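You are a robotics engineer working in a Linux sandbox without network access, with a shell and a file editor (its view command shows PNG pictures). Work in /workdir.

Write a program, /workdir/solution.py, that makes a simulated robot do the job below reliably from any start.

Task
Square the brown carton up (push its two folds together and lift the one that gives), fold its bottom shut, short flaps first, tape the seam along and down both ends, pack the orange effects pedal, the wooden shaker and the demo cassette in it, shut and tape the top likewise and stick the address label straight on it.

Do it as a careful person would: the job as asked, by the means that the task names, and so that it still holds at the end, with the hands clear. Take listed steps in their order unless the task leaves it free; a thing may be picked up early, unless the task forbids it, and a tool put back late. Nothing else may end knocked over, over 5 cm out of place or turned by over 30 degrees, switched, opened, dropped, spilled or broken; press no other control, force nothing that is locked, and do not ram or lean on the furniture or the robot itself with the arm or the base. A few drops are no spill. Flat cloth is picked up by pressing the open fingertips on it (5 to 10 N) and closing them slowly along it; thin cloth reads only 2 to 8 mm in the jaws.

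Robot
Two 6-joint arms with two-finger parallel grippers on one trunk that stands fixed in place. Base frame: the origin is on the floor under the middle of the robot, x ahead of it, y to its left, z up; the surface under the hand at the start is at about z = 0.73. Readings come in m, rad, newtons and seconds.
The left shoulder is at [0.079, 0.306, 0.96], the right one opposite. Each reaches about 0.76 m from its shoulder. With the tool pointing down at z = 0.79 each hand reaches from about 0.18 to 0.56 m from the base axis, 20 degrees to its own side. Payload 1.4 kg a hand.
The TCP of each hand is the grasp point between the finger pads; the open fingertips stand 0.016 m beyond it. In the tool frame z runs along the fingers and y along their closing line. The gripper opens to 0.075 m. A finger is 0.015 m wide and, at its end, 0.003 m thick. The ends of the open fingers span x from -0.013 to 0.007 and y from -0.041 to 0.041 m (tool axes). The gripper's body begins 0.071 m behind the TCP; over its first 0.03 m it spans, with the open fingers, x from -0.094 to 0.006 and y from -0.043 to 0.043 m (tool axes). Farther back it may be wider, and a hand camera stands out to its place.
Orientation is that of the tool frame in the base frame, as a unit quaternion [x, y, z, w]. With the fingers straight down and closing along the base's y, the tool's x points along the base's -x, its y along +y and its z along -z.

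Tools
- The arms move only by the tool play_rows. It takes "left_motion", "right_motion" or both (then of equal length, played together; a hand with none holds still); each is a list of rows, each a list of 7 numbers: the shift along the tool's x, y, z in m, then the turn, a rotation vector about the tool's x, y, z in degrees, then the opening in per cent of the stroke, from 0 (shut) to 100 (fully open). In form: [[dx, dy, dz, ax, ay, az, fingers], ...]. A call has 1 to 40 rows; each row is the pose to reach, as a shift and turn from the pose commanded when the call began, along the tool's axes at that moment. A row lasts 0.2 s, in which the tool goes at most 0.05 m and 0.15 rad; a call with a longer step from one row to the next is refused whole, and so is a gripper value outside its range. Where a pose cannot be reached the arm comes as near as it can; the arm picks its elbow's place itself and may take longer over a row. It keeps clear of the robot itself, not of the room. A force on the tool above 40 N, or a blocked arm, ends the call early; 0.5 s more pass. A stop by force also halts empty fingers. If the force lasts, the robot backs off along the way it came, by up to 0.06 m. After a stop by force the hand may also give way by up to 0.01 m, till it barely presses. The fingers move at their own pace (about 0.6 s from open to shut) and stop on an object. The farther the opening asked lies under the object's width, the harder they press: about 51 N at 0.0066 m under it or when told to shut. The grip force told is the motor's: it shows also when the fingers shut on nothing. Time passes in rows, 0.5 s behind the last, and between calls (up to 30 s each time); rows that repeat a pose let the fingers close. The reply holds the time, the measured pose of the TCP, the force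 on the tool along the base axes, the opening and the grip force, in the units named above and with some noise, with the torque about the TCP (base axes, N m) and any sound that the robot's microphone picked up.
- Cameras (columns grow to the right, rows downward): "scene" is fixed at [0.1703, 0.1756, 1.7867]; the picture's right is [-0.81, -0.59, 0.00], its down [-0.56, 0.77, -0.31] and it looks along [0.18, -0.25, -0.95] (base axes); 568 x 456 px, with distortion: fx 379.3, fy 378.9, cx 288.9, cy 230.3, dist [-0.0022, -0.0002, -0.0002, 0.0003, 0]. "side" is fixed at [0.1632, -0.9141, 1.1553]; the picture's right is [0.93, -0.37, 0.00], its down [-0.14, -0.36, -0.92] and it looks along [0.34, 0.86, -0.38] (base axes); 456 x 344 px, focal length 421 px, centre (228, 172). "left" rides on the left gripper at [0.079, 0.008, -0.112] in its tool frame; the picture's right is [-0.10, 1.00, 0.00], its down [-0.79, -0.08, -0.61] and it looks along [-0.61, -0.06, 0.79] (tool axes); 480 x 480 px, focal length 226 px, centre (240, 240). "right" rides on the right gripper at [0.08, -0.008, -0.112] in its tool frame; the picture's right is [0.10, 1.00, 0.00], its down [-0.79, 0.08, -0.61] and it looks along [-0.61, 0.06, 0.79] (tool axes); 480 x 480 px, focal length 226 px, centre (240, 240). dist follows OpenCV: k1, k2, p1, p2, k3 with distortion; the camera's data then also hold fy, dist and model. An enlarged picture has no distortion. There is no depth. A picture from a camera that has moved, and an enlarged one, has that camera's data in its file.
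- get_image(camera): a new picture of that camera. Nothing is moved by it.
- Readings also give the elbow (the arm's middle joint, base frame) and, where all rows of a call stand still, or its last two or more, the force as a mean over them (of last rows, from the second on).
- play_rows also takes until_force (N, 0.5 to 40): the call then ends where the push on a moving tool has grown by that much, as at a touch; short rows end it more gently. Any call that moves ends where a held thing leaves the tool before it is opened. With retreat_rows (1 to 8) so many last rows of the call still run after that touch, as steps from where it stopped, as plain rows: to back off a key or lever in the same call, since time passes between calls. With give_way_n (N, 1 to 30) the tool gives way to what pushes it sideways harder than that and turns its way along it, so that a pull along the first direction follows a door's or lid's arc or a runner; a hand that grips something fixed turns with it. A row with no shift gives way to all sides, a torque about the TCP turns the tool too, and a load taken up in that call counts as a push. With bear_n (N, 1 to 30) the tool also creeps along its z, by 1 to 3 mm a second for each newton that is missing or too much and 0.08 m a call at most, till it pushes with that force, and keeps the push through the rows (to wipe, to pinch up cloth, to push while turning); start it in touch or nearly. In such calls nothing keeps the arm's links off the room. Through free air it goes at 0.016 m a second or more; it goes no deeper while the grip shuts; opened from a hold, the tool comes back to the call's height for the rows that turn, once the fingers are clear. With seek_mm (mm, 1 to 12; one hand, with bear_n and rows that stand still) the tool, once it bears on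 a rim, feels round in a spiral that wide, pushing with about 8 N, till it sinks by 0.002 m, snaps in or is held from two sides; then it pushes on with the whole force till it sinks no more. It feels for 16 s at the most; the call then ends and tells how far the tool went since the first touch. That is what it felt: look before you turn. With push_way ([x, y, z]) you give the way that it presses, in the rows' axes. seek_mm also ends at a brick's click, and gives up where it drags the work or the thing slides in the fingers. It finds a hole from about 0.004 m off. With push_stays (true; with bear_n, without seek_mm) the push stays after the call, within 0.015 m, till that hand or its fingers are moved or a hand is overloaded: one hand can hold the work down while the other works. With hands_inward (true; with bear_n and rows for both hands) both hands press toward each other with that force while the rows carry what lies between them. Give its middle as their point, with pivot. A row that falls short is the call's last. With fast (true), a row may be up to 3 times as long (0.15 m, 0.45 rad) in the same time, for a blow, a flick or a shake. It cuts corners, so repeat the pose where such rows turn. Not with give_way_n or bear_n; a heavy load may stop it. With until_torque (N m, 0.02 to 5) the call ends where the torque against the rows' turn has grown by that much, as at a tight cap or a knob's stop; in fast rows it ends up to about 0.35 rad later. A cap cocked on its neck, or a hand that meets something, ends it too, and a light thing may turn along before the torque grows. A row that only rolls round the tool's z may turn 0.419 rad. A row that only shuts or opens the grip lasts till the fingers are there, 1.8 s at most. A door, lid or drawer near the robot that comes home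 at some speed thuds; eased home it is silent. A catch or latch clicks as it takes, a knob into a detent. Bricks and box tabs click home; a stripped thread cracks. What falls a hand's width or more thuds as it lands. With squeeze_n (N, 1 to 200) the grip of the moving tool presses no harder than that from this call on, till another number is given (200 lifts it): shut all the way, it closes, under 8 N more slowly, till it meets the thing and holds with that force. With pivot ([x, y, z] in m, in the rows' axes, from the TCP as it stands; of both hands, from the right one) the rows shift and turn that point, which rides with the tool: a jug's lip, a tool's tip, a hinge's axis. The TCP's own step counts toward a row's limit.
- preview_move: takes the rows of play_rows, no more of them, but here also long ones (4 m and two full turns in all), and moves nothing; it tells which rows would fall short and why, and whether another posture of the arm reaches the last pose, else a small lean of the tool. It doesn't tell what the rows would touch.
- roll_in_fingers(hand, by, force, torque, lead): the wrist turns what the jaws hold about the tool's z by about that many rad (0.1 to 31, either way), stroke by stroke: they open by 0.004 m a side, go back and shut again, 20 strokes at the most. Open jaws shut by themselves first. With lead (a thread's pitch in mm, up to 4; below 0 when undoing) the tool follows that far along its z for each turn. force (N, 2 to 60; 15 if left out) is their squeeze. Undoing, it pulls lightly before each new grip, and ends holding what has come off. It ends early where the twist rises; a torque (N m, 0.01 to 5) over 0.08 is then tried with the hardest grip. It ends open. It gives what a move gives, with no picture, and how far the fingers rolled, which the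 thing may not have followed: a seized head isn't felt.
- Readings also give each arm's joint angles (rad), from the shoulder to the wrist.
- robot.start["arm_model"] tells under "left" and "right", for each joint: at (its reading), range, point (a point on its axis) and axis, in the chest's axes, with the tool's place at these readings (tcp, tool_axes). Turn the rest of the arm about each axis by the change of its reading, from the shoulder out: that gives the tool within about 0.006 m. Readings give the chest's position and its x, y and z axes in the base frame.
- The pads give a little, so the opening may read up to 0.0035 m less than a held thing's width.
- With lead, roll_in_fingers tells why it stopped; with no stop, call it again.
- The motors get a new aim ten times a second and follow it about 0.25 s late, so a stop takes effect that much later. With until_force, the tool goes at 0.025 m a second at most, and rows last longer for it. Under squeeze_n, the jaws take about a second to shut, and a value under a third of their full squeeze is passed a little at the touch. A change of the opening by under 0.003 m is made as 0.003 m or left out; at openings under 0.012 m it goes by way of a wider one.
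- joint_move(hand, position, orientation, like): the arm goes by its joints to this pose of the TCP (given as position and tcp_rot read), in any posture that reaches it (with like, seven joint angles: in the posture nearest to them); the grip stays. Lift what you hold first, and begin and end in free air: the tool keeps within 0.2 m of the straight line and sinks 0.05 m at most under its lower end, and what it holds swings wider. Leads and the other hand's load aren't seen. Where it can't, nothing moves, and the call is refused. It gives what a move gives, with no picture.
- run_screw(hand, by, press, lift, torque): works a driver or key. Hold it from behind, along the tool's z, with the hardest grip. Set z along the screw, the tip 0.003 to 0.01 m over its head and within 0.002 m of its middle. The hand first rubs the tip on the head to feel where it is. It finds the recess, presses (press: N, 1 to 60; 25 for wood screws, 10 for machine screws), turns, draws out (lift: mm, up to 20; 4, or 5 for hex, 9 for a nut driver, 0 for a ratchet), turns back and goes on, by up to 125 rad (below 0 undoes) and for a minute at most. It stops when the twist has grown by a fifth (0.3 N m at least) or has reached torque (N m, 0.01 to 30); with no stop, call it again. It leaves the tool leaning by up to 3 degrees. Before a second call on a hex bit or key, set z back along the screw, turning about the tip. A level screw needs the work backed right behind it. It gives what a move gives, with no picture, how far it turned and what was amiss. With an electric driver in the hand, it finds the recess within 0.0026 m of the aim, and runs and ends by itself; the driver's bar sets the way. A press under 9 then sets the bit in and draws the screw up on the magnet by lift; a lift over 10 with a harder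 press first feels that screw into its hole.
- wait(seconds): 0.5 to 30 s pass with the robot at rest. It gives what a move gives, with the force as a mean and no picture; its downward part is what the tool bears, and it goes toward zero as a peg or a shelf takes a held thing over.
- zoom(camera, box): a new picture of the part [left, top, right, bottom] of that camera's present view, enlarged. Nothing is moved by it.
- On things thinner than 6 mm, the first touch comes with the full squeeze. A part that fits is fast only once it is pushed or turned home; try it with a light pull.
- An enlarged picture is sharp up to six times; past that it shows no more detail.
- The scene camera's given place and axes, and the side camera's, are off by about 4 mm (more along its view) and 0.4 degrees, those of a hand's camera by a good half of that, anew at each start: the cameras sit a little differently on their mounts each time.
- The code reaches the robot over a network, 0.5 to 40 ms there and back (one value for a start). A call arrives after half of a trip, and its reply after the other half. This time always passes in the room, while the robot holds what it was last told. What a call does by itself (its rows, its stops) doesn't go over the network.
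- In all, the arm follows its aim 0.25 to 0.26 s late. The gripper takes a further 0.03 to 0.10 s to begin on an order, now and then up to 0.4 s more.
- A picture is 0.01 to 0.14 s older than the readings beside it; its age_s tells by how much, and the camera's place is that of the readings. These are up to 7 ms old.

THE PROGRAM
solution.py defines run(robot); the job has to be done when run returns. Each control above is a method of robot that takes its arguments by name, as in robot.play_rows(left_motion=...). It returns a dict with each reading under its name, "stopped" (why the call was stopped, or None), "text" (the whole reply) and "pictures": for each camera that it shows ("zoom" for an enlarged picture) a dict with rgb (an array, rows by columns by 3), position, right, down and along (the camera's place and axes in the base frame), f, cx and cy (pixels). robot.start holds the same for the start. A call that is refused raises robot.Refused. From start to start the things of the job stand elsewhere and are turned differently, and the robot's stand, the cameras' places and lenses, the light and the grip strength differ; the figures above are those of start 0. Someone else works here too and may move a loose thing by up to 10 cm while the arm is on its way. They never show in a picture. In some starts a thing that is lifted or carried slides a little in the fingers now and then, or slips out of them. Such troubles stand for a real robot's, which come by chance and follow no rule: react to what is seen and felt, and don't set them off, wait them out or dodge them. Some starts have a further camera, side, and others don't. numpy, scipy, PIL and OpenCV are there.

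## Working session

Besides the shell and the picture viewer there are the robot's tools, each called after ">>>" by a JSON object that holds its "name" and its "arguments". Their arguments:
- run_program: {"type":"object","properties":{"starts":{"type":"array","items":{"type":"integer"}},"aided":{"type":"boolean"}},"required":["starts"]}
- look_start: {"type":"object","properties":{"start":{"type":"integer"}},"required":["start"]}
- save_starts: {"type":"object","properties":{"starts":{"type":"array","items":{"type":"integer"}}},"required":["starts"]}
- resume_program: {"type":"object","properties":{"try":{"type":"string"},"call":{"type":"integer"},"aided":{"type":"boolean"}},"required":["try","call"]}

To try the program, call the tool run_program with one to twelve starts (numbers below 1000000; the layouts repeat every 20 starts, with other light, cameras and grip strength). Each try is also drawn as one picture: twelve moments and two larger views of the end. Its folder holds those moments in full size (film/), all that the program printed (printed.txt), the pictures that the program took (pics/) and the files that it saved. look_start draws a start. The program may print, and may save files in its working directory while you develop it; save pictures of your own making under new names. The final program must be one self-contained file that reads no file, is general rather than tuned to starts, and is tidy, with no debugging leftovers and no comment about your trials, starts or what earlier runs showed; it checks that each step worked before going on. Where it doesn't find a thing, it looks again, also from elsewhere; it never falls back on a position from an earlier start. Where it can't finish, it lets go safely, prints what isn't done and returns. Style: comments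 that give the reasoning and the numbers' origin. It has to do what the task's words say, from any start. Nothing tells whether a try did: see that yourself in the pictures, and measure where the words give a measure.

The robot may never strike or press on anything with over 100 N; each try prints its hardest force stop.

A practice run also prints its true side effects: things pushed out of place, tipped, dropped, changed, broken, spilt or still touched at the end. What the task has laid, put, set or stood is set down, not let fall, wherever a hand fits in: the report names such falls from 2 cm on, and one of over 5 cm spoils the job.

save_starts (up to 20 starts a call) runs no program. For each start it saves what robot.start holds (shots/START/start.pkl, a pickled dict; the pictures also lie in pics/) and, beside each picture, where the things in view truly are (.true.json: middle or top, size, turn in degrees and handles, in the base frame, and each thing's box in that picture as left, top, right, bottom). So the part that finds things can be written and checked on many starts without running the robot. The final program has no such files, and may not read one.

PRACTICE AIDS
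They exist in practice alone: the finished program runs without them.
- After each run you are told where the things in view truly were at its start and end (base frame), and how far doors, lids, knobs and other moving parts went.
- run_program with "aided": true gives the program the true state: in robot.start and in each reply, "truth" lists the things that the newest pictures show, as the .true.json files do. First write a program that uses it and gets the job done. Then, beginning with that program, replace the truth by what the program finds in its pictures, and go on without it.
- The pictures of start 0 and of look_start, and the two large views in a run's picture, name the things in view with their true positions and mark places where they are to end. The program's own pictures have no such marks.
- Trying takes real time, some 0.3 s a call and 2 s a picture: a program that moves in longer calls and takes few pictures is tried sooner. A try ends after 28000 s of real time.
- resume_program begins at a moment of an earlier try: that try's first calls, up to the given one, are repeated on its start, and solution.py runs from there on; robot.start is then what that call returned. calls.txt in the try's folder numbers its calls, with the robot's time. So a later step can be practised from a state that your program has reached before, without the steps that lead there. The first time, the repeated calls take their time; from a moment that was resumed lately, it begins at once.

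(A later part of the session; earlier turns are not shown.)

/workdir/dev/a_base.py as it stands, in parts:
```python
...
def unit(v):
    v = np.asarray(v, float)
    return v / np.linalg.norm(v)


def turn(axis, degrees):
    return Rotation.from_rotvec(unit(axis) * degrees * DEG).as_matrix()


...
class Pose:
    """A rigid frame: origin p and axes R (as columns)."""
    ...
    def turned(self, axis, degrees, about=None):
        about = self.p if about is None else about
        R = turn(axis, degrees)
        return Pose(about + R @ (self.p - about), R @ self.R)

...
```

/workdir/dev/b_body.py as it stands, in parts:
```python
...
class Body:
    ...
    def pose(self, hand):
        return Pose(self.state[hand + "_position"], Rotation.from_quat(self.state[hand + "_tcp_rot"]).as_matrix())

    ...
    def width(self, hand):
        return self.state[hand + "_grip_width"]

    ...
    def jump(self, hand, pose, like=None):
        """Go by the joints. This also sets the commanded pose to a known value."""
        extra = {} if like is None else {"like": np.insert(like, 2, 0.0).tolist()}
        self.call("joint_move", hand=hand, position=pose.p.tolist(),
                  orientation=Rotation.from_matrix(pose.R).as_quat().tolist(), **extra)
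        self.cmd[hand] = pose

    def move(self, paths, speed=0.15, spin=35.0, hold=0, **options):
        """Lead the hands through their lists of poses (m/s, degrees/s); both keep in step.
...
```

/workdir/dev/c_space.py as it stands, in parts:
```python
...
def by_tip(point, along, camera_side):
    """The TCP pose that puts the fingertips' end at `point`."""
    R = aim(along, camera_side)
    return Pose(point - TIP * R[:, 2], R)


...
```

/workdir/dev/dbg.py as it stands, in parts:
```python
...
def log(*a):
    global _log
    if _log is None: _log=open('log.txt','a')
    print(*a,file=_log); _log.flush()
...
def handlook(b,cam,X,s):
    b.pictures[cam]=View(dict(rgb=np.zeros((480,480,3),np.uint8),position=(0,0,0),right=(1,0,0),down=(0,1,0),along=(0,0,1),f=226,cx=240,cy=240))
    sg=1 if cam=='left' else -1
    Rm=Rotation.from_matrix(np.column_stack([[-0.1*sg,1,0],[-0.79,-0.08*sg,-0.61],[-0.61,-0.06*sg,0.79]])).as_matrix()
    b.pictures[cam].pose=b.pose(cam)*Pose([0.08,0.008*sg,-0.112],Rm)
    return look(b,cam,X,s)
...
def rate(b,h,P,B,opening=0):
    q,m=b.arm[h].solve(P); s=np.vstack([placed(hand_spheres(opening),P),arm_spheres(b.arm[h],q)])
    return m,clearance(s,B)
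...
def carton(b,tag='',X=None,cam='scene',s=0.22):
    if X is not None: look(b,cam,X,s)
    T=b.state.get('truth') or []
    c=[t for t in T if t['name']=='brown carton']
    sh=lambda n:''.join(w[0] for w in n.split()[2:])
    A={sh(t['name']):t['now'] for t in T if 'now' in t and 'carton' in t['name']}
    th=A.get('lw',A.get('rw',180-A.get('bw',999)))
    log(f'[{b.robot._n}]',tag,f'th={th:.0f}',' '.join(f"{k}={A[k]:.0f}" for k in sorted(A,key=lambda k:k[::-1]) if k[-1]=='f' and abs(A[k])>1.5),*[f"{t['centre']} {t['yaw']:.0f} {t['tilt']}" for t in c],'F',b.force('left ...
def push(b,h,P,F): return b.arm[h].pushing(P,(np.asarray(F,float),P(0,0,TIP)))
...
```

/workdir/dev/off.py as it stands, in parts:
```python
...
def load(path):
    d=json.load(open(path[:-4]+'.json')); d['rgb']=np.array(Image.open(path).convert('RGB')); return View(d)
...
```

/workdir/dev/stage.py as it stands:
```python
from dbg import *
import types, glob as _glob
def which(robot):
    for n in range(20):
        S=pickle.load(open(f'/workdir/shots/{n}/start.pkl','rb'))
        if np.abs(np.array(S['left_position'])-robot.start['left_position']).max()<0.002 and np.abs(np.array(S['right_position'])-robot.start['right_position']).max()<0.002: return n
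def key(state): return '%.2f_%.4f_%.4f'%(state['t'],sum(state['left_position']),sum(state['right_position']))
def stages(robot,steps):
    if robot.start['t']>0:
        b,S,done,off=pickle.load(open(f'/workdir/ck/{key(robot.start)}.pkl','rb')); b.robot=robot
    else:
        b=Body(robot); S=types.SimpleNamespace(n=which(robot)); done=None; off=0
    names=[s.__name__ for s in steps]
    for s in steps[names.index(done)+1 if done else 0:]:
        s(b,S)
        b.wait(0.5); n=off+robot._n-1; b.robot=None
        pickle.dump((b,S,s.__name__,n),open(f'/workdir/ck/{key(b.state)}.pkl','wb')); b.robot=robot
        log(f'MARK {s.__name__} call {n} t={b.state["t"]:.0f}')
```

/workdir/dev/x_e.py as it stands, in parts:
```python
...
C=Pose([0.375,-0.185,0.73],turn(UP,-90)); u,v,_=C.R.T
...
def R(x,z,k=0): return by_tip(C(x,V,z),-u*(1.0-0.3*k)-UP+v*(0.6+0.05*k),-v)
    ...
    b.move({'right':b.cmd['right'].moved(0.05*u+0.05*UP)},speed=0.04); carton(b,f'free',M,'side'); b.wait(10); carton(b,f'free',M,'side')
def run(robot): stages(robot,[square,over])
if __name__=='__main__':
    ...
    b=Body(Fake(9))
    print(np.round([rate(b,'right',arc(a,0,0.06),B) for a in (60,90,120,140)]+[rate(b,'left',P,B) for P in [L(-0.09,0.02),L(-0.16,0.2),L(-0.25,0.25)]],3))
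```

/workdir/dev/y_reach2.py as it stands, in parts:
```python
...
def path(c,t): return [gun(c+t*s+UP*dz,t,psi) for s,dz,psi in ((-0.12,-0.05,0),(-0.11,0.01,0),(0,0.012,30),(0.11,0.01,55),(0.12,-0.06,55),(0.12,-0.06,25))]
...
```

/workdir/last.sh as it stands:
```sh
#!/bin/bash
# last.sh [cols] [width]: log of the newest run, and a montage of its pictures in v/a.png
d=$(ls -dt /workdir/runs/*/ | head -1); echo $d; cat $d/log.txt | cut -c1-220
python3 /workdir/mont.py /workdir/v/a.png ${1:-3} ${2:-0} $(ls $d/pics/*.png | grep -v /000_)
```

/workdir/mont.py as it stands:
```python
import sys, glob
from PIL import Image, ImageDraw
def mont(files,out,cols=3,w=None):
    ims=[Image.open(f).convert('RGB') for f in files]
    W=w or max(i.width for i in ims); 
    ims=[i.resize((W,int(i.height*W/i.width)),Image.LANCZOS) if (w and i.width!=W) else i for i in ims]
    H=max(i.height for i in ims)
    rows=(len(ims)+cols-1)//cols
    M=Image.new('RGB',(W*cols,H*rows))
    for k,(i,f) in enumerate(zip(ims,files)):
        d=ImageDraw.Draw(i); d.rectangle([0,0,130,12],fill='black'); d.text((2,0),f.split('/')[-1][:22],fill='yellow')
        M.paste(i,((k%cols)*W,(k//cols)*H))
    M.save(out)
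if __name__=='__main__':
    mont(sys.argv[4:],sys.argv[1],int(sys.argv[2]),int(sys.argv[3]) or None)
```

>>> {"name": "run_program", "arguments": {"starts": [9], "aided": true}}

```text
start 9: the program ran to its end; ended at 58 s after 47 calls; force stops 1, the hardest at 40 N; side effects: none; picture: runs/031_start9/film.png
truly, at the start (base frame, m): brown carton middle [0.375, -0.185, 0.732], turned -90.0 degrees; orange effects pedal middle [0.564, -0.095, 0.749], turned -102.0 degrees; brown carton inside top [0.33, -0.185, 0.808], turned -90.0 degrees; wooden shaker middle [0.364, 0.108, 0.748], turned -13.0 degrees; demo cassette middle [0.565, -0.26, 0.765], turned -88.0 degrees; address label middle [0.5, 0.055, 0.805], turned -90.0 degrees; woofer middle [0.315, 0.365, 0.759], turned -90.0 degrees; brass thumb nut middle [0.295, 0.463, 0.737], turned -90.0 degrees; brass thumb nut middle [0.35, 0.463, 0.737], turned -90.0 degrees; woofer ring middle [0.315, 0.245, 0.735], turned -90.0 degrees; plywood frame middle [0.49, 0.385, 0.742], turned 0.0 degrees; brown carton left bottom flap middle [0.29, -0.155, 0.738], turned to 0.0 degrees (shut 90.0, open 0.0); brown carton front bottom flap middle [0.286, -0.185, 0.732], turned to 0.0 degrees (shut 90.0, open 0.0); brown carton left wall middle [0.375, -0.155, 0.738], turned to 2.0 degrees (shut 90.0, open 0.0); brown carton back bottom flap middle [0.286, -0.335, 0.741], turned to 0.0 degrees (shut 90.0, open 0.0); brown carton back wall middle [0.375, -0.335, 0.741], turned to 178.0 degrees (shut 90.0, open 0.0)
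truly, at the end (base frame, m): brown carton middle [0.38, -0.185, 0.732], turned -90.0 degrees; orange effects pedal middle [0.564, -0.095, 0.749], turned -102.0 degrees; brown carton inside top [0.335, -0.185, 0.808], turned -90.0 degrees; wooden shaker middle [0.364, 0.108, 0.748], turned -13.0 degrees; demo cassette middle [0.565, -0.26, 0.765], turned -88.0 degrees; address label middle [0.5, 0.055, 0.805], turned -90.0 degrees; brown carton right bottom flap middle [0.295, -0.298, 0.808], turned to 1.5 degrees (shut 90.0, open 0.0); brown carton right wall middle [0.38, -0.299, 0.808], turned to 83.9 degrees (shut 90.0, open 0.0); brown carton back bottom flap middle [0.291, -0.2, 0.885], turned to 0.0 degrees (shut 90.0, open 0.0); brown carton back wall middle [0.38, -0.201, 0.885], turned to 96.1 degrees (shut 90.0, open 0.0); brown carton right top flap middle [0.465, -0.3, 0.808], turned to -0.0 degrees (shut 90.0, open 0.0); brown carton back top flap middle [0.469, -0.201, 0.885], turned to -0.2 degrees (shut 90.0, open 0.0); brown carton front bottom flap middle [0.291, -0.184, 0.732], turned to 0.3 degrees (shut 90.0, open 0.0); woofer ring middle [0.315, 0.245, 0.735], turned -90.0 degrees; brown carton left bottom flap middle [0.295, -0.085, 0.808], turned to 0.0 degrees (shut 90.0, open 0.0); brown carton left wall middle [0.38, -0.086, 0.808], turned to 83.9 degrees (shut 90.0, open 0.0)
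truly, parts that move: brown carton left bottom flap turns from 90 (shut) to 0 (open) degrees: 0 at the start, 0 to 0 on the way, 0 at the end; brown carton front bottom flap turns from 90 (shut) to 0 (open) degrees: 0 at the start, 0 to 0.3 on the way, 0.3 at the end; brown carton left wall turns from 90 (shut) to 0 (open) degrees: 2 at the start, 2 to 135 on the way, 83.9 at the end; brown carton back bottom flap turns from 90 (shut) to 0 (open) degrees: 0 at the start, 0 to 0 on the way, 0 at the end; brown carton back wall turns from 90 (shut) to 0 (open) degrees: 178 at the start, 45 to 178 on the way, 96.1 at the end; brown carton left top flap turns from 90 (shut) to 0 (open) degrees: 0 at the start, 0 to 0 on the way, 0 at the end; brown carton front top flap turns from 90 (shut) to 0 (open) degrees: 0 at the start, 0 to 0.1 on the way, 0.1 at the end; brown carton back top flap turns from 90 (shut) to 0 (open) degrees: 0 at the start, -0.2 to 0 on the way, -0.2 at the end
```

```bash
cd /workdir; ./last.sh 6 300
```

```text
/workdir/runs/031_start9/
0.007804429952327892 0.003313920680730005 0.0053
  !! call 7: stopped in row 6 (right hand): the force on the tool passed its limit at 40 N (the readings are from after the
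[10] lift 10 th=3  [0.374, -0.185, 0.733] -89 1 F [0.9 8.4 4.3] [-0.9 -9.7 -0.4]
[12] lift 13 th=5  [0.374, -0.185, 0.732] -89 0 F [ 0.2 10.2  2.5] [ -0.3 -12.5   0.7]
[14] arc 8 th=10  [0.374, -0.184, 0.732] -89 0 F [-0.7 14.   3.6] [ -0.3 -16.8   1.2]
    tip [ 0.2476 -0.0431  0.0255] [-0.1013 -0.0438  0.0126] lag [np.float64(0.059), np.float64(0.073)]
[16] arc 15 th=16  [0.375, -0.184, 0.732] -89 0 F [ 0.  14.5  2.6] [ -0.2 -15.6   1.8]
    tip [ 0.2444 -0.0421  0.0407] [-0.1015 -0.0438  0.0125] lag [np.float64(0.059), np.float64(0.073)]
[18] arc 25 th=27  [0.375, -0.184, 0.732] -89 0 F [ 0.  12.1  3.2] [  0.8 -11.6   2.6]
    tip [ 0.2352 -0.0414  0.0677] [-0.1024 -0.0437  0.0115] lag [np.float64(0.045), np.float64(0.057)]
[20] arc 40 th=44  [0.375, -0.183, 0.732] -89 0 F [-1.   8.1  2.4] [ 0.9 -7.8  3.3]
    tip [ 0.2123 -0.0405  0.1021] [-0.1042 -0.0438  0.0101] lag [np.float64(0.028), np.float64(0.035)]
[22] arc 60 th=65  [0.375, -0.184, 0.732] -89 0 F [-0.4  5.2  2.3] [ 0.8 -4.   2.9]
    tip [ 0.1699 -0.0413  0.1342] [-0.1046 -0.0429  0.0094] lag [np.float64(0.014), np.float64(0.019)]
[24] arc 80 th=85  [0.374, -0.185, 0.733] -90 1 F [0.5 2.  1.1] [ 0.2 -2.3  2.1]
    tip [ 0.1235 -0.0439  0.1482] [-0.1049 -0.0428  0.0092] lag [np.float64(0.007), np.float64(0.01)]
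[26] arc 95 th=100  [0.372, -0.185, 0.733] -90 1 F [0.3 3.  2.1] [-0.1 -2.2  1.1]
    tip [ 0.0859 -0.0456  0.1483] [-0.1051 -0.0428  0.0091] lag [np.float64(0.005), np.float64(0.007)]
MARK square call 26 t=28
[29] down th=105  [0.374, -0.185, 0.733] -89 1 F [-0.5  1.   2.3] [ 0.5 -0.2  4.6]
[31] left away th=104  [0.374, -0.185, 0.732] -89 0 F [-0.2  0.4 -1.1] [-0.1  0.3  4. ]
[33] arc 115 th=118  [0.374, -0.185, 0.732] -89 0 F [-0.1  0.2  0.2] [ 0.  -0.2  3.1]
[35] arc 125 th=128  [0.374, -0.185, 0.732] -89 0 F [-0.8 -0.2 -0.1] [-0.1  0.   2.8]
[37] arc 135 th=135 rbf=2 [0.379, -0.181, 0.732] -91 0 F [-0.8 -0.9  0. ] [-0.7 -2.3  8.2]
[39] back 120 th=123 rbf=2 [0.378, -0.185, 0.732] -91 0 F [-1.1  0.9 -0.3] [ 1.1 -0.2  0.9]
[41] back 105 th=107  [0.38, -0.185, 0.732] -90 0 F [-0.3 -0.2 -0.2] [-0.9  0.3 -1.1]
[43] back 90 th=92  [0.38, -0.185, 0.732] -90 0 F [0.3 0.5 0.6] [0.1 0.4 0.4]
[45] free th=84  [0.38, -0.185, 0.732] -90 0 F [ 0.2 -0.2 -0.6] [-1.   0.7 -0.4]
[47] free th=84  [0.38, -0.185, 0.732] -90 0 F [-0.5 -0.5  0.2] [ 0.  -0.4 -0.1]
MARK over call 47 t=58
```

```bash
cd /workdir
python3 - <<'E'
s=open('dev/x_e.py').read()
s=s.replace("def run(robot): stages(robot,[square,over])",'''def lean(n,s0,down,fwd):
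    """tool axes: perpendicular to the wall (inward normal n) with spin s0 about u, then leant"""
    R0=turn(u,s0)@aim(n,UP); a=unit(n+np.tan(fwd*DEG)*v-np.tan(down*DEG)*UP); ax=np.cross(n,a)
    return turn(ax,np.degrees(np.arcsin(np.linalg.norm(ax))))@R0
def tipped(p,R): return Pose(p-TIP*R[:,2],R)
def choose(b,h,way):
    """way: (point, spin, down)"""
    n=u if h=='left' else -u; best=None
    for s0 in range(0,360,10):
        for fwd in (-30,-15,0,15,30,45):
            r=np.array([rate(b,h,tipped(p,lean(n,s0+s,d,fwd)),B) for p,s,d in way]).min(0); sc=min(r[0]/0.4,r[1]/0.03)+0.1*r[0]-abs(fwd)/200
            if best is None or sc>best[0]: best=(sc,s0,fwd,r)
    log(h,best); return lambda p,s,d: tipped(p,lean(n,best[1]+s,d,best[2]))
def stand(b,S,dry=False):
    c=C(0.008,-0.005,0.078); off=-0.025*v
    ends={'left':-u,'right':u}
    way=[(c+off,0,35),(c+off+0.13*UP,0,20),(c+0.15*UP,-50,20),(c+0.15*UP,-96,20),(c+0.07*UP,-96,35)]
    f={h:choose(b,h,[(p+ends[h]*0.108,s,d) for p,s,d in way]) for h in HANDS}
    if dry: return
    at=lambda h,k,out=0,up=0: f[h](way[k][0]+ends[h]*(0.108+out)+up*UP,*way[k][1:])
    sq=lambda k,F,w=0.4: b.move({h:push(b,h,at(h,k),-F*ends[h]+w*UP) for h in HANDS},speed=0.06,spin=25,hold=2)
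    for h in HANDS: b.jump(h,at(h,0,0.05,0.1))
    b.move({h:[0,at(h,0,0.02)] for h in HANDS},hold=2)
    sq(0,0,0); carton(b,'touch',M,'side'); sq(0,5,0); carton(b,'squeeze',M,'side')
    for k in (1,2,3,4): sq(k,5); carton(b,f'k{k}',M+0.08*UP,'side',0.28)
    b.move({h:[at(h,4,0.02),at(h,4,0.06,0.1)] for h in HANDS},speed=0.06); carton(b,'free',M+0.05*UP,'side',0.28)
def run(robot): stages(robot,[square,over,stand])''')
s=s[:s.index("    print(np.round([rate(b,'right',arc")]+"    import dbg; log=print; stand(b,None,True); print(turn(u,-90)@(-v))\n"
open('dev/x_e.py','w').write(s)
E
cd dev; python3 x_e.py
```

```text
left (np.float64(1.6412634422107004), 220, 15, array([0.6829, 0.0494]))
right (np.float64(0.6019092769393922), 70, 30, array([0.2892, 0.0645]))
[-0. -0.  1.]
```

>>> {"name": "resume_program", "arguments": {"try": "031_start9", "call": 47, "aided": true}}

```text
start 9: the program crashed; ended at 58 s after 0 calls; force stops 1, the hardest at 40 N; side effects: none; picture: runs/032_start9/film.png
truly, at the start (base frame, m): brown carton middle [0.375, -0.185, 0.732], turned -90.0 degrees; orange effects pedal middle [0.564, -0.095, 0.749], turned -102.0 degrees; brown carton inside top [0.33, -0.185, 0.808], turned -90.0 degrees; wooden shaker middle [0.364, 0.108, 0.748], turned -13.0 degrees; demo cassette middle [0.565, -0.26, 0.765], turned -88.0 degrees; address label middle [0.5, 0.055, 0.805], turned -90.0 degrees; woofer middle [0.315, 0.365, 0.759], turned -90.0 degrees; brass thumb nut middle [0.295, 0.463, 0.737], turned -90.0 degrees; brass thumb nut middle [0.35, 0.463, 0.737], turned -90.0 degrees; woofer ring middle [0.315, 0.245, 0.735], turned -90.0 degrees; plywood frame middle [0.49, 0.385, 0.742], turned 0.0 degrees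; brown carton left bottom flap middle [0.29, -0.155, 0.738], turned to 0.0 degrees (shut 90.0, open 0.0); brown carton front bottom flap middle [0.286, -0.185, 0.732], turned to 0.0 degrees (shut 90.0, open 0.0); brown carton left wall middle [0.375, -0.155, 0.738], turned to 2.0 degrees (shut 90.0, open 0.0); brown carton back bottom flap middle [0.286, -0.335, 0.741], turned to 0.0 degrees (shut 90.0, open 0.0); brown carton back wall middle [0.375, -0.335, 0.741], turned to 178.0 degrees (shut 90.0, open 0.0)
truly, at the end (base frame, m): brown carton middle [0.38, -0.185, 0.732], turned -90.0 degrees; orange effects pedal middle [0.564, -0.095, 0.749], turned -102.0 degrees; brown carton inside top [0.335, -0.185, 0.808], turned -90.0 degrees; wooden shaker middle [0.364, 0.108, 0.748], turned -13.0 degrees; demo cassette middle [0.565, -0.26, 0.765], turned -88.0 degrees; address label middle [0.5, 0.055, 0.805], turned -90.0 degrees; brown carton right bottom flap middle [0.295, -0.298, 0.808], turned to 1.5 degrees (shut 90.0, open 0.0); brown carton right wall middle [0.38, -0.299, 0.808], turned to 83.9 degrees (shut 90.0, open 0.0); brown carton back bottom flap middle [0.291, -0.2, 0.885], turned to 0.0 degrees (shut 90.0, open 0.0); brown carton back wall middle [0.38, -0.201, 0.885], turned to 96.1 degrees (shut 90.0, open 0.0); brown carton right top flap middle [0.465, -0.3, 0.808], turned to -0.0 degrees (shut 90.0, open 0.0); brown carton back top flap middle [0.469, -0.201, 0.885], turned to -0.2 degrees (shut 90.0, open 0.0); brown carton front bottom flap middle [0.291, -0.184, 0.732], turned to 0.3 degrees (shut 90.0, open 0.0); woofer ring middle [0.315, 0.245, 0.735], turned -90.0 degrees; brown carton left bottom flap middle [0.295, -0.085,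 0.808], turned to 0.0 degrees (shut 90.0, open 0.0); brown carton left wall middle [0.38, -0.086, 0.808], turned to 83.9 degrees (shut 90.0, open 0.0)
truly, parts that move: brown carton left bottom flap turns from 90 (shut) to 0 (open) degrees: 0 at the start, 0 to 0 on the way, 0 at the end; brown carton front bottom flap turns from 90 (shut) to 0 (open) degrees: 0 at the start, 0 to 0.3 on the way, 0.3 at the end; brown carton left wall turns from 90 (shut) to 0 (open) degrees: 2 at the start, 2 to 135 on the way, 83.9 at the end; brown carton back bottom flap turns from 90 (shut) to 0 (open) degrees: 0 at the start, 0 to 0 on the way, 0 at the end; brown carton back wall turns from 90 (shut) to 0 (open) degrees: 178 at the start, 45 to 178 on the way, 96.1 at the end; brown carton left top flap turns from 90 (shut) to 0 (open) degrees: 0 at the start, 0 to 0 on the way, 0 at the end; brown carton front top flap turns from 90 (shut) to 0 (open) degrees: 0 at the start, 0 to 0.1 on the way, 0.1 at the end; brown carton back top flap turns from 90 (shut) to 0 (open) degrees: 0 at the start, -0.2 to 0 on the way, -0.2 at the end
Traceback (most recent call last):
  File "/workdir/dev/x_e.py", line 58, in run
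    def run(robot): stages(robot,[square,over,stand])
                    ~~~~~~^^^^^^^^^^^^^^^^^^^^^^^^^^^
  File "/workdir/dev/stage.py", line 10, in stages
    b,S,done,off=pickle.load(open(f'/workdir/ck/{key(robot.start)}.pkl','rb')); b.robot=robot
                             ~~~~^^^^^^^^^^^^^^^^^^^^^^^^^^^^^^^^^^^^^^^^^^^^
FileNotFoundError: [Errno 2] No such file or directory: '/workdir/ck/58.10_1.4472_0.9200.pkl'
```

```bash
cd /workdir; ./last.sh 4 400
```

```text
/workdir/runs/032_start9/cat: /workdir/runs/032_start9//log.txt: No such file or directory
ls: cannot access '/workdir/runs/032_start9//pics/*.png': No such file or directory
Traceback (most recent call last):
  File "/workdir/mont.py", line 15, in <module>
    mont(sys.argv[4:],sys.argv[1],int(sys.argv[2]),int(sys.argv[3]) or None)
    ~~~~^^^^^^^^^^^^^^^^^^^^^^^^^^^^^^^^^^^^^^^^^^^^^^^^^^^^^^^^^^^^^^^^^^^^
  File "/workdir/mont.py", line 7, in mont
    H=max(i.height for i in ims)
ValueError: max() iterable argument is empty
```

View /workdir/v/a.png

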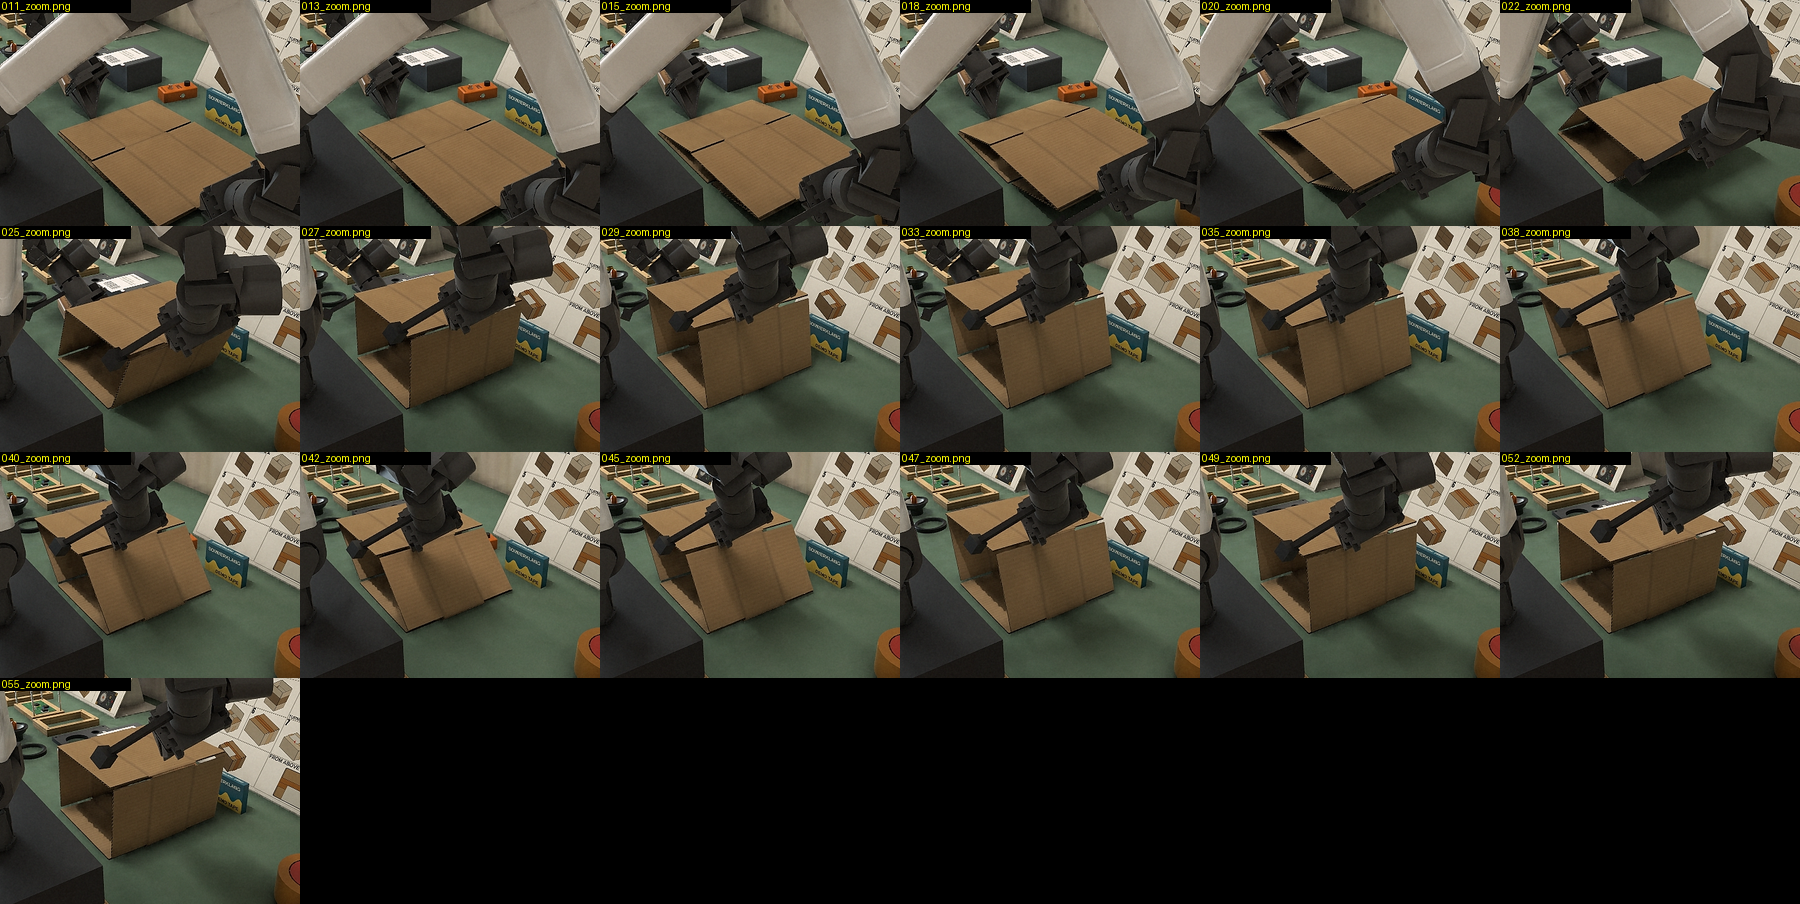

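```bash
cd /workdir; ls ck; python3 - <<'E'
s=open('dev/stage.py').read()
s=s.replace("""        b,S,done,off=pickle.load(open(f'/workdir/ck/{key(robot.start)}.pkl','rb')); b.robot=robot
""","""        num=lambda k: np.array([float(x) for x in k.split('_')])
        far=lambda f: np.abs((num(os.path.basename(f)[:-4])-num(key(robot.start)))*(1,300,300)).sum()
        f=min(_glob.glob('/workdir/ck/*.pkl'),key=far); log('resume',f,key(robot.start))
        b,S,done,off=pickle.load(open(f,'rb')); b.robot=robot
""")
open('dev/stage.py','w').write(s)
E
tail -2 runs/031_start9/calls.txt
```

```text
26.40_0.9985_0.8353.pkl
27.80_1.0098_0.9328.pkl
58.10_1.4475_0.9198.pkl
59.20_1.3929_0.8757.pkl
46 57.1 s zoom
47 58.1 s wait
```

>>> {"name": "resume_program", "arguments": {"try": "031_start9", "call": 47, "aided": true}}

```text
start 9: the program ran to its end; ended at 82 s after 18 calls; force stops 0; side effects: none; picture: runs/033_start9/film.png
truly, at the start (base frame, m): brown carton middle [0.375, -0.185, 0.732], turned -90.0 degrees; orange effects pedal middle [0.564, -0.095, 0.749], turned -102.0 degrees; brown carton inside top [0.33, -0.185, 0.808], turned -90.0 degrees; wooden shaker middle [0.364, 0.108, 0.748], turned -13.0 degrees; demo cassette middle [0.565, -0.26, 0.765], turned -88.0 degrees; address label middle [0.5, 0.055, 0.805], turned -90.0 degrees; woofer middle [0.315, 0.365, 0.759], turned -90.0 degrees; brass thumb nut middle [0.295, 0.463, 0.737], turned -90.0 degrees; brass thumb nut middle [0.35, 0.463, 0.737], turned -90.0 degrees; woofer ring middle [0.315, 0.245, 0.735], turned -90.0 degrees; plywood frame middle [0.49, 0.385, 0.742], turned 0.0 degrees; brown carton left bottom flap middle [0.29, -0.155, 0.738], turned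 to 0.0 degrees (shut 90.0, open 0.0); brown carton front bottom flap middle [0.286, -0.185, 0.732], turned to 0.0 degrees (shut 90.0, open 0.0); brown carton left wall middle [0.375, -0.155, 0.738], turned to 2.0 degrees (shut 90.0, open 0.0); brown carton back bottom flap middle [0.286, -0.335, 0.741], turned to 0.0 degrees (shut 90.0, open 0.0); brown carton back wall middle [0.375, -0.335, 0.741], turned to 178.0 degrees (shut 90.0, open 0.0)
truly, at the end (base frame, m): brown carton middle [0.373, -0.133, 0.732], turned -98.0 degrees; orange effects pedal middle [0.564, -0.095, 0.749], turned -102.0 degrees; brown carton inside top [0.328, -0.127, 0.808], turned -98.0 degrees; wooden shaker middle [0.364, 0.108, 0.748], turned -13.0 degrees; demo cassette middle [0.565, -0.26, 0.765], turned -88.0 degrees; address label middle [0.5, 0.055, 0.805], turned -90.0 degrees; brown carton left wall middle [0.384, -0.051, 0.805], turned to 71.2 degrees (shut 90.0, open 0.0); brown carton left bottom flap middle [0.3, -0.04, 0.805], turned to 0.0 degrees (shut 90.0, open 0.0); brown carton back wall middle [0.366, -0.181, 0.878], turned to 108.8 degrees (shut 90.0, open 0.0); brown carton left top flap middle [0.468, -0.063, 0.805], turned to 1.3 degrees (shut 90.0, open 0.0); brown carton back bottom flap middle [0.278, -0.169, 0.878], turned to 0.0 degrees (shut 90.0, open 0.0); brown carton right wall middle [0.355, -0.263, 0.804], turned to 71.2 degrees (shut 90.0, open 0.0); brown carton back top flap middle [0.454, -0.193, 0.878], turned to -0.2 degrees (shut 90.0, open 0.0); brown carton right top flap middle [0.439, -0.274, 0.804], turned to -0.0 degrees (shut 90.0, open 0.0); brown carton right bottom flap middle [0.271, -0.25, 0.804], turned to 1.4 degrees (shut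 90.0, open 0.0); label feeder middle [0.526, 0.055, 0.767], turned -90.0 degrees
truly, parts that move: brown carton left bottom flap turns from 90 (shut) to 0 (open) degrees: 0 at the start, 0 to 0 on the way, 0 at the end; brown carton front bottom flap turns from 90 (shut) to 0 (open) degrees: 0 at the start, 0 to 0.3 on the way, 0.3 at the end; brown carton left wall turns from 90 (shut) to 0 (open) degrees: 2 at the start, 2 to 83.9 on the way, 71.2 at the end; brown carton back bottom flap turns from 90 (shut) to 0 (open) degrees: 0 at the start, 0 to 0 on the way, 0 at the end; brown carton back wall turns from 90 (shut) to 0 (open) degrees: 178 at the start, 96.1 to 178 on the way, 108.8 at the end; brown carton right bottom flap turns from 90 (shut) to 0 (open) degrees: 1.5 at the start, 1.4 to 1.5 on the way, 1.4 at the end; brown carton right wall turns from 90 (shut) to 0 (open) degrees: 83.9 at the start, 70.8 to 83.9 on the way, 71.2 at the end; brown carton right top flap turns from 90 (shut) to 0 (open) degrees: -0 at the start, -0 to -0 on the way, -0 at the end
```

```bash
cd /workdir; ./last.sh 4 400
```

```text
/workdir/runs/033_start9/
resume /workdir/ck/58.10_1.4475_0.9198.pkl 58.10_1.4472_0.9200
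left (np.float64(1.6412634422107004), 220, 15, array([0.6829, 0.0494]))
right (np.float64(0.6019092769393922), 70, 30, array([0.2892, 0.0645]))
[6] touch th=84  [0.38, -0.185, 0.732] -90 0 F [0.  0.6 1.1] [0.3 0.  0.7]
[8] squeeze th=82  [0.379, -0.186, 0.736] -90 2 F [-0.4  4.   0.4] [-0.6 -4.2  0.2]
[10] k1 th=71  [0.373, -0.133, 0.732] -98 0 F [-0.2  0.7 -0.4] [-0.1  0.  -0.5]
[12] k2 th=71  [0.373, -0.133, 0.732] -98 0 F [-1.   0.8 -0.1] [-0.4 -1.   0.4]
[14] k3 th=71  [0.373, -0.133, 0.732] -98 0 F [-0.2 -0.6  1. ] [-0.3  0.3  0.1]
[16] k4 th=71  [0.373, -0.133, 0.732] -98 0 F [0.3 0.7 0.7] [-0.4  0.7 -0.8]
[18] free th=71  [0.373, -0.133, 0.732] -98 0 F [ 0.2 -1.  -1.2] [-0.6  0.8 -0.1]
MARK stand call 65 t=82
```

View /workdir/v/a.png

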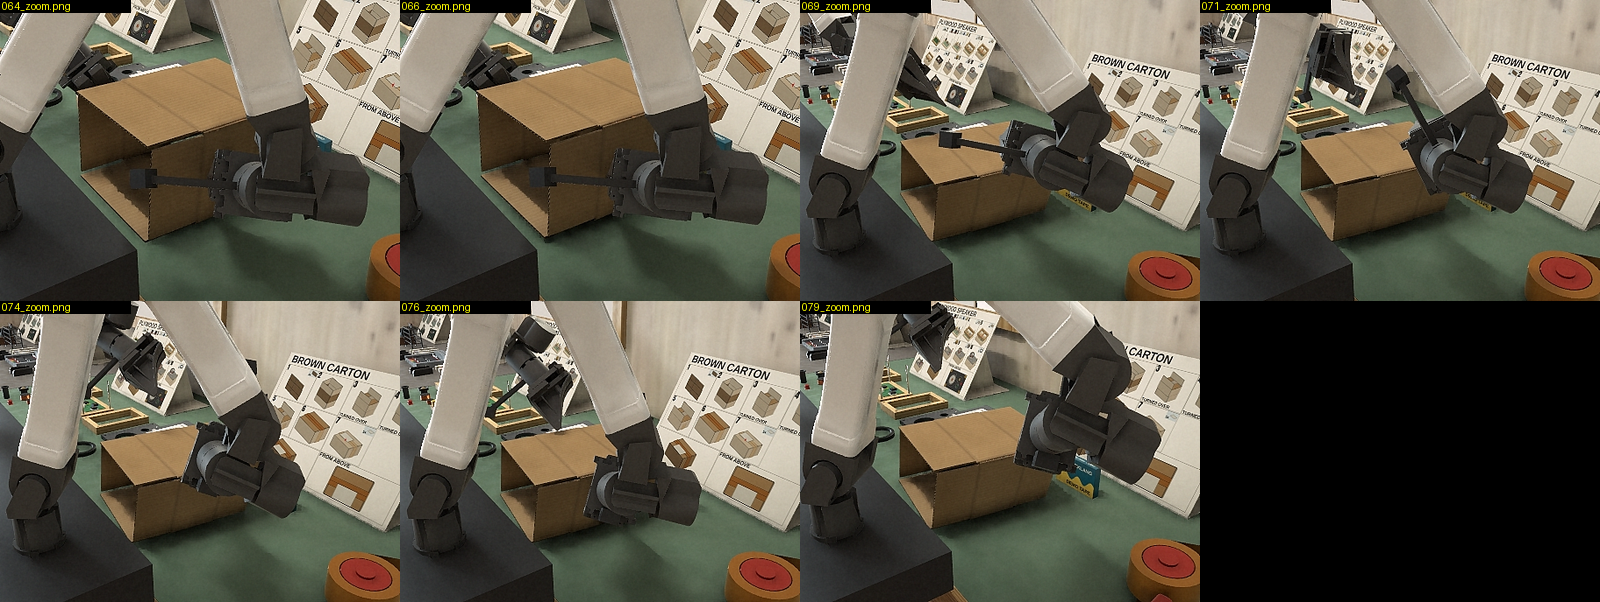

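```bash
cd /workdir; python3 - <<'E'
s=open('dev/x_e.py').read()
s=s.replace("""    for k in (1,2,3,4): sq(k,5); carton(b,f'k{k}',M+0.08*UP,'side',0.28)
""","""    for dz in (0,0.015,0.03,0.05,0.08):
        b.move({h:push(b,h,at(h,0,0,dz),-5*ends[h]+0.4*UP) for h in HANDS},speed=0.06,hold=2)
        carton(b,f'up {dz}',M,'side',0.2); log([np.round(C.inv()(b.pose(h)(0,0,TIP)),3) for h in HANDS])
        for h in HANDS: handlook(b,h,b.pose(h)(0,0,TIP),0.06)
    return
""")
open('dev/x_e.py','w').write(s)
E
```

```text
(no output)
```

>>> {"name": "resume_program", "arguments": {"try": "031_start9", "call": 47, "aided": true}}

```text
start 9: the program ran to its end; ended at 75 s after 28 calls; force stops 0; side effects: none; picture: runs/034_start9/film.png
truly, at the start (base frame, m): brown carton middle [0.375, -0.185, 0.732], turned -90.0 degrees; orange effects pedal middle [0.564, -0.095, 0.749], turned -102.0 degrees; brown carton inside top [0.33, -0.185, 0.808], turned -90.0 degrees; wooden shaker middle [0.364, 0.108, 0.748], turned -13.0 degrees; demo cassette middle [0.565, -0.26, 0.765], turned -88.0 degrees; address label middle [0.5, 0.055, 0.805], turned -90.0 degrees; woofer middle [0.315, 0.365, 0.759], turned -90.0 degrees; brass thumb nut middle [0.295, 0.463, 0.737], turned -90.0 degrees; brass thumb nut middle [0.35, 0.463, 0.737], turned -90.0 degrees; woofer ring middle [0.315, 0.245, 0.735], turned -90.0 degrees; plywood frame middle [0.49, 0.385, 0.742], turned 0.0 degrees; brown carton left bottom flap middle [0.29, -0.155, 0.738], turned to 0.0 degrees (shut 90.0, open 0.0); brown carton front bottom flap middle [0.286, -0.185, 0.732], turned to 0.0 degrees (shut 90.0, open 0.0); brown carton left wall middle [0.375, -0.155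, 0.738], turned to 2.0 degrees (shut 90.0, open 0.0); brown carton back bottom flap middle [0.286, -0.335, 0.741], turned to 0.0 degrees (shut 90.0, open 0.0); brown carton back wall middle [0.375, -0.335, 0.741], turned to 178.0 degrees (shut 90.0, open 0.0)
truly, at the end (base frame, m): brown carton middle [0.37, -0.137, 0.732], turned -99.0 degrees; orange effects pedal middle [0.564, -0.095, 0.749], turned -102.0 degrees; brown carton inside top [0.326, -0.129, 0.808], turned -99.0 degrees; wooden shaker middle [0.364, 0.108, 0.748], turned -13.0 degrees; demo cassette middle [0.565, -0.26, 0.765], turned -88.0 degrees; address label middle [0.5, 0.055, 0.805], turned -90.0 degrees; brown carton back wall middle [0.362, -0.182, 0.878], turned to 108.2 degrees (shut 90.0, open 0.0); brown carton right wall middle [0.349, -0.265, 0.804], turned to 71.8 degrees (shut 90.0, open 0.0); brown carton back bottom flap middle [0.275, -0.168, 0.878], turned to 0.0 degrees (shut 90.0, open 0.0); brown carton left wall middle [0.384, -0.054, 0.806], turned to 71.8 degrees (shut 90.0, open 0.0); brown carton left bottom flap middle [0.3, -0.04, 0.806], turned to 0.0 degrees (shut 90.0, open 0.0); brown carton right bottom flap middle [0.265, -0.25, 0.804], turned to 1.3 degrees (shut 90.0, open 0.0); brown carton right top flap middle [0.433, -0.279, 0.804], turned to -0.0 degrees (shut 90.0, open 0.0); brown carton back top flap middle [0.45, -0.197, 0.878], turned to -0.2 degrees (shut 90.0, open 0.0); brown carton left top flap middle [0.467, -0.069, 0.805], turned to 1.3 degrees (shut 90.0, open 0.0); brown carton front bottom flap middle [0.282, -0.122, 0.732], turned to 0.3 degrees (shut 90.0, open 0.0)
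truly, parts that move: brown carton left bottom flap turns from 90 (shut) to 0 (open) degrees: 0 at the start, 0 to 0 on the way, 0 at the end; brown carton front bottom flap turns from 90 (shut) to 0 (open) degrees: 0 at the start, 0 to 0.3 on the way, 0.3 at the end; brown carton left wall turns from 90 (shut) to 0 (open) degrees: 2 at the start, 2 to 83.9 on the way, 71.8 at the end; brown carton back bottom flap turns from 90 (shut) to 0 (open) degrees: 0 at the start, 0 to 0 on the way, 0 at the end; brown carton back wall turns from 90 (shut) to 0 (open) degrees: 178 at the start, 96.1 to 178 on the way, 108.2 at the end; brown carton right bottom flap turns from 90 (shut) to 0 (open) degrees: 1.5 at the start, 1.3 to 1.5 on the way, 1.3 at the end; brown carton right wall turns from 90 (shut) to 0 (open) degrees: 83.9 at the start, 55.7 to 83.9 on the way, 71.8 at the end; brown carton right top flap turns from 90 (shut) to 0 (open) degrees: -0 at the start, -0 to -0 on the way, -0 at the end
```

```bash
cd /workdir; ./last.sh 6 300
```

```text
/workdir/runs/034_start9/
resume /workdir/ck/58.10_1.4475_0.9198.pkl 58.10_1.4472_0.9200
left (np.float64(1.6412634422107004), 220, 15, array([0.6829, 0.0494]))
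right (np.float64(0.6019092769393922), 70, 30, array([0.2892, 0.0645]))
[6] touch th=83  [0.38, -0.185, 0.732] -90 0 F [-0.1  0.8  1.2] [-0.1 -1.4 -0.7]
[8] squeeze th=75  [0.377, -0.187, 0.744] -92 7 F [-0.1  3.4  1.4] [ 0.1 -2.5 -0.5]
[10] up 0 th=60  [0.375, -0.18, 0.755] -93 13 F [0.5 1.3 0.3] [-0.3 -1.6 -1.3]
[array([-0.086, -0.03 ,  0.093]), array([ 0.11 , -0.035,  0.08 ])]
[14] up 0.015 th=56  [0.374, -0.175, 0.759] -94 15 F [-1.   1.3  0.3] [-0.6 -1.3 -0.5]
[array([-0.08 , -0.028,  0.115]), array([ 0.107, -0.038,  0.094])]
[18] up 0.03 th=56  [0.373, -0.17, 0.76] -95 16 F [1.  0.7 0.4] [-0.4 -1.3 -0.1]
[array([-0.081, -0.028,  0.13 ]), array([ 0.105, -0.038,  0.109])]
[22] up 0.05 th=56  [0.373, -0.165, 0.761] -95 16 F [ 0.3  0.6 -0.4] [ 0.2 -0.8 -0.8]
[array([-0.08 , -0.028,  0.149]), array([ 0.105, -0.038,  0.128])]
[26] up 0.08 th=72  [0.37, -0.137, 0.732] -99 0 F [ 1.1  0.  -0.6] [-0.8  0.3 -0.2]
[array([-0.078, -0.032,  0.18 ]), array([ 0.103, -0.039,  0.161])]
MARK stand call 75 t=75
```

View /workdir/v/a.png

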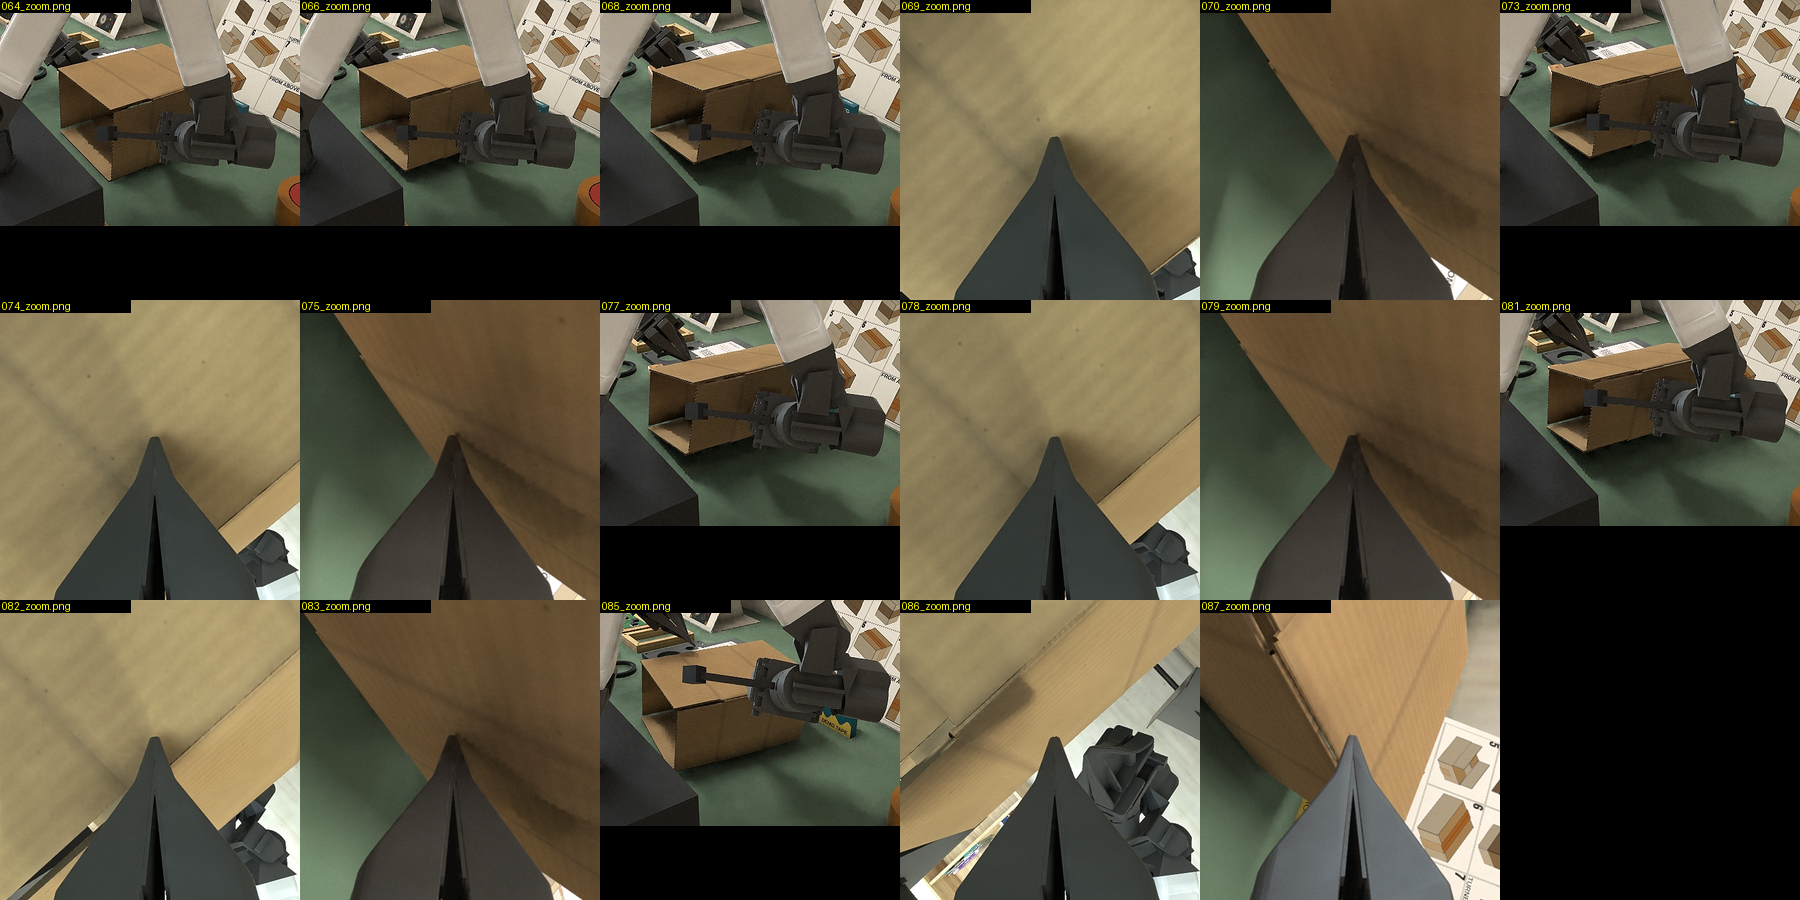

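```bash
cd /workdir
python3 - <<'E'
s=open('dev/x_e.py').read()
s=s.replace("def run(robot): stages(robot,[square,over,stand])",'''def tilt(b):
    t=[t for t in b.state['truth'] if t['name']=='brown carton']; return t[0] if t else None
def pivot(b,S,dry=False):
    h='right'; U=0.1067+0.135/np.tan(84*DEG); v0=-0.103
    P=lambda V,z,l: by_tip(C(U,V,z),v*np.sin(l*DEG)-UP*np.cos(l*DEG),-v-UP*np.sign(l)*0.01).turned(v,6)
    way=[(v0,0.18,15),(v0,0.128,15),(v0,0.17,15),(v0,0.21,10),(v0,0.245,5),(-0.09,0.262,0),(-0.05,0.265,0),(0.0,0.26,0),(0.04,0.243,0),(0.07,0.228,0)]
    log(np.round([rate(b,h,P(*w),B) for w in way],3).tolist())
    if dry: return
    b.jump(h,P(v0,0.21,15)); b.move({h:[40,P(*way[0]),P(*way[1])]},speed=0.06,hold=2); carton(b,'down',M,'side'); handlook(b,h,b.pose(h).p,0.06)
    b.move({h:[0]},hold=8,squeeze_n=3); carton(b,'shut',M,'side'); log(b.width(h),b.state[h+'_gripper_force']); handlook(b,h,b.pose(h).p,0.06)
    for w in way[2:]:
        b.move({h:P(*w)},speed=0.06); carton(b,f'{w} w={b.width(h)}',M+0.06*UP,'side',0.26)
    b.move({h:[40,40,40,P(0.07,0.27,0)]},speed=0.06,squeeze_n=200); carton(b,'free',M+0.06*UP,'side',0.26)
def run(robot): stages(robot,[square,over,pivot])''').replace("stand(b,None,True); print(turn(u,-90)@(-v))","pivot(b,None,True); print(turn(v,6)@UP@u)")
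open('dev/x_e.py','w').write(s)
E
cd dev; python3 x_e.py
```

```text
[[0.631, 0.078], [0.6, 0.049], [0.674, 0.078], [0.441, 0.079], [0.236, 0.08], [0.104, 0.081], [0.081, 0.08], [0.05, 0.077], [0.044, 0.072], [0.022, 0.067]]
0.10452846326765347
```

```bash
cd /workdir; sed -i 's/(v0,0.245,5),(-0.09,0.262,0),(-0.05,0.265,0),(0.0,0.26,0),(0.04,0.243,0),(0.07,0.228,0)/(v0,0.245,10),(-0.09,0.262,10),(-0.05,0.265,10),(0.0,0.26,8),(0.04,0.243,8),(0.07,0.228,8)/; s/P(0.07,0.27,0)/P(0.07,0.27,12)/' dev/x_e.py
```

```text
(no output)
```

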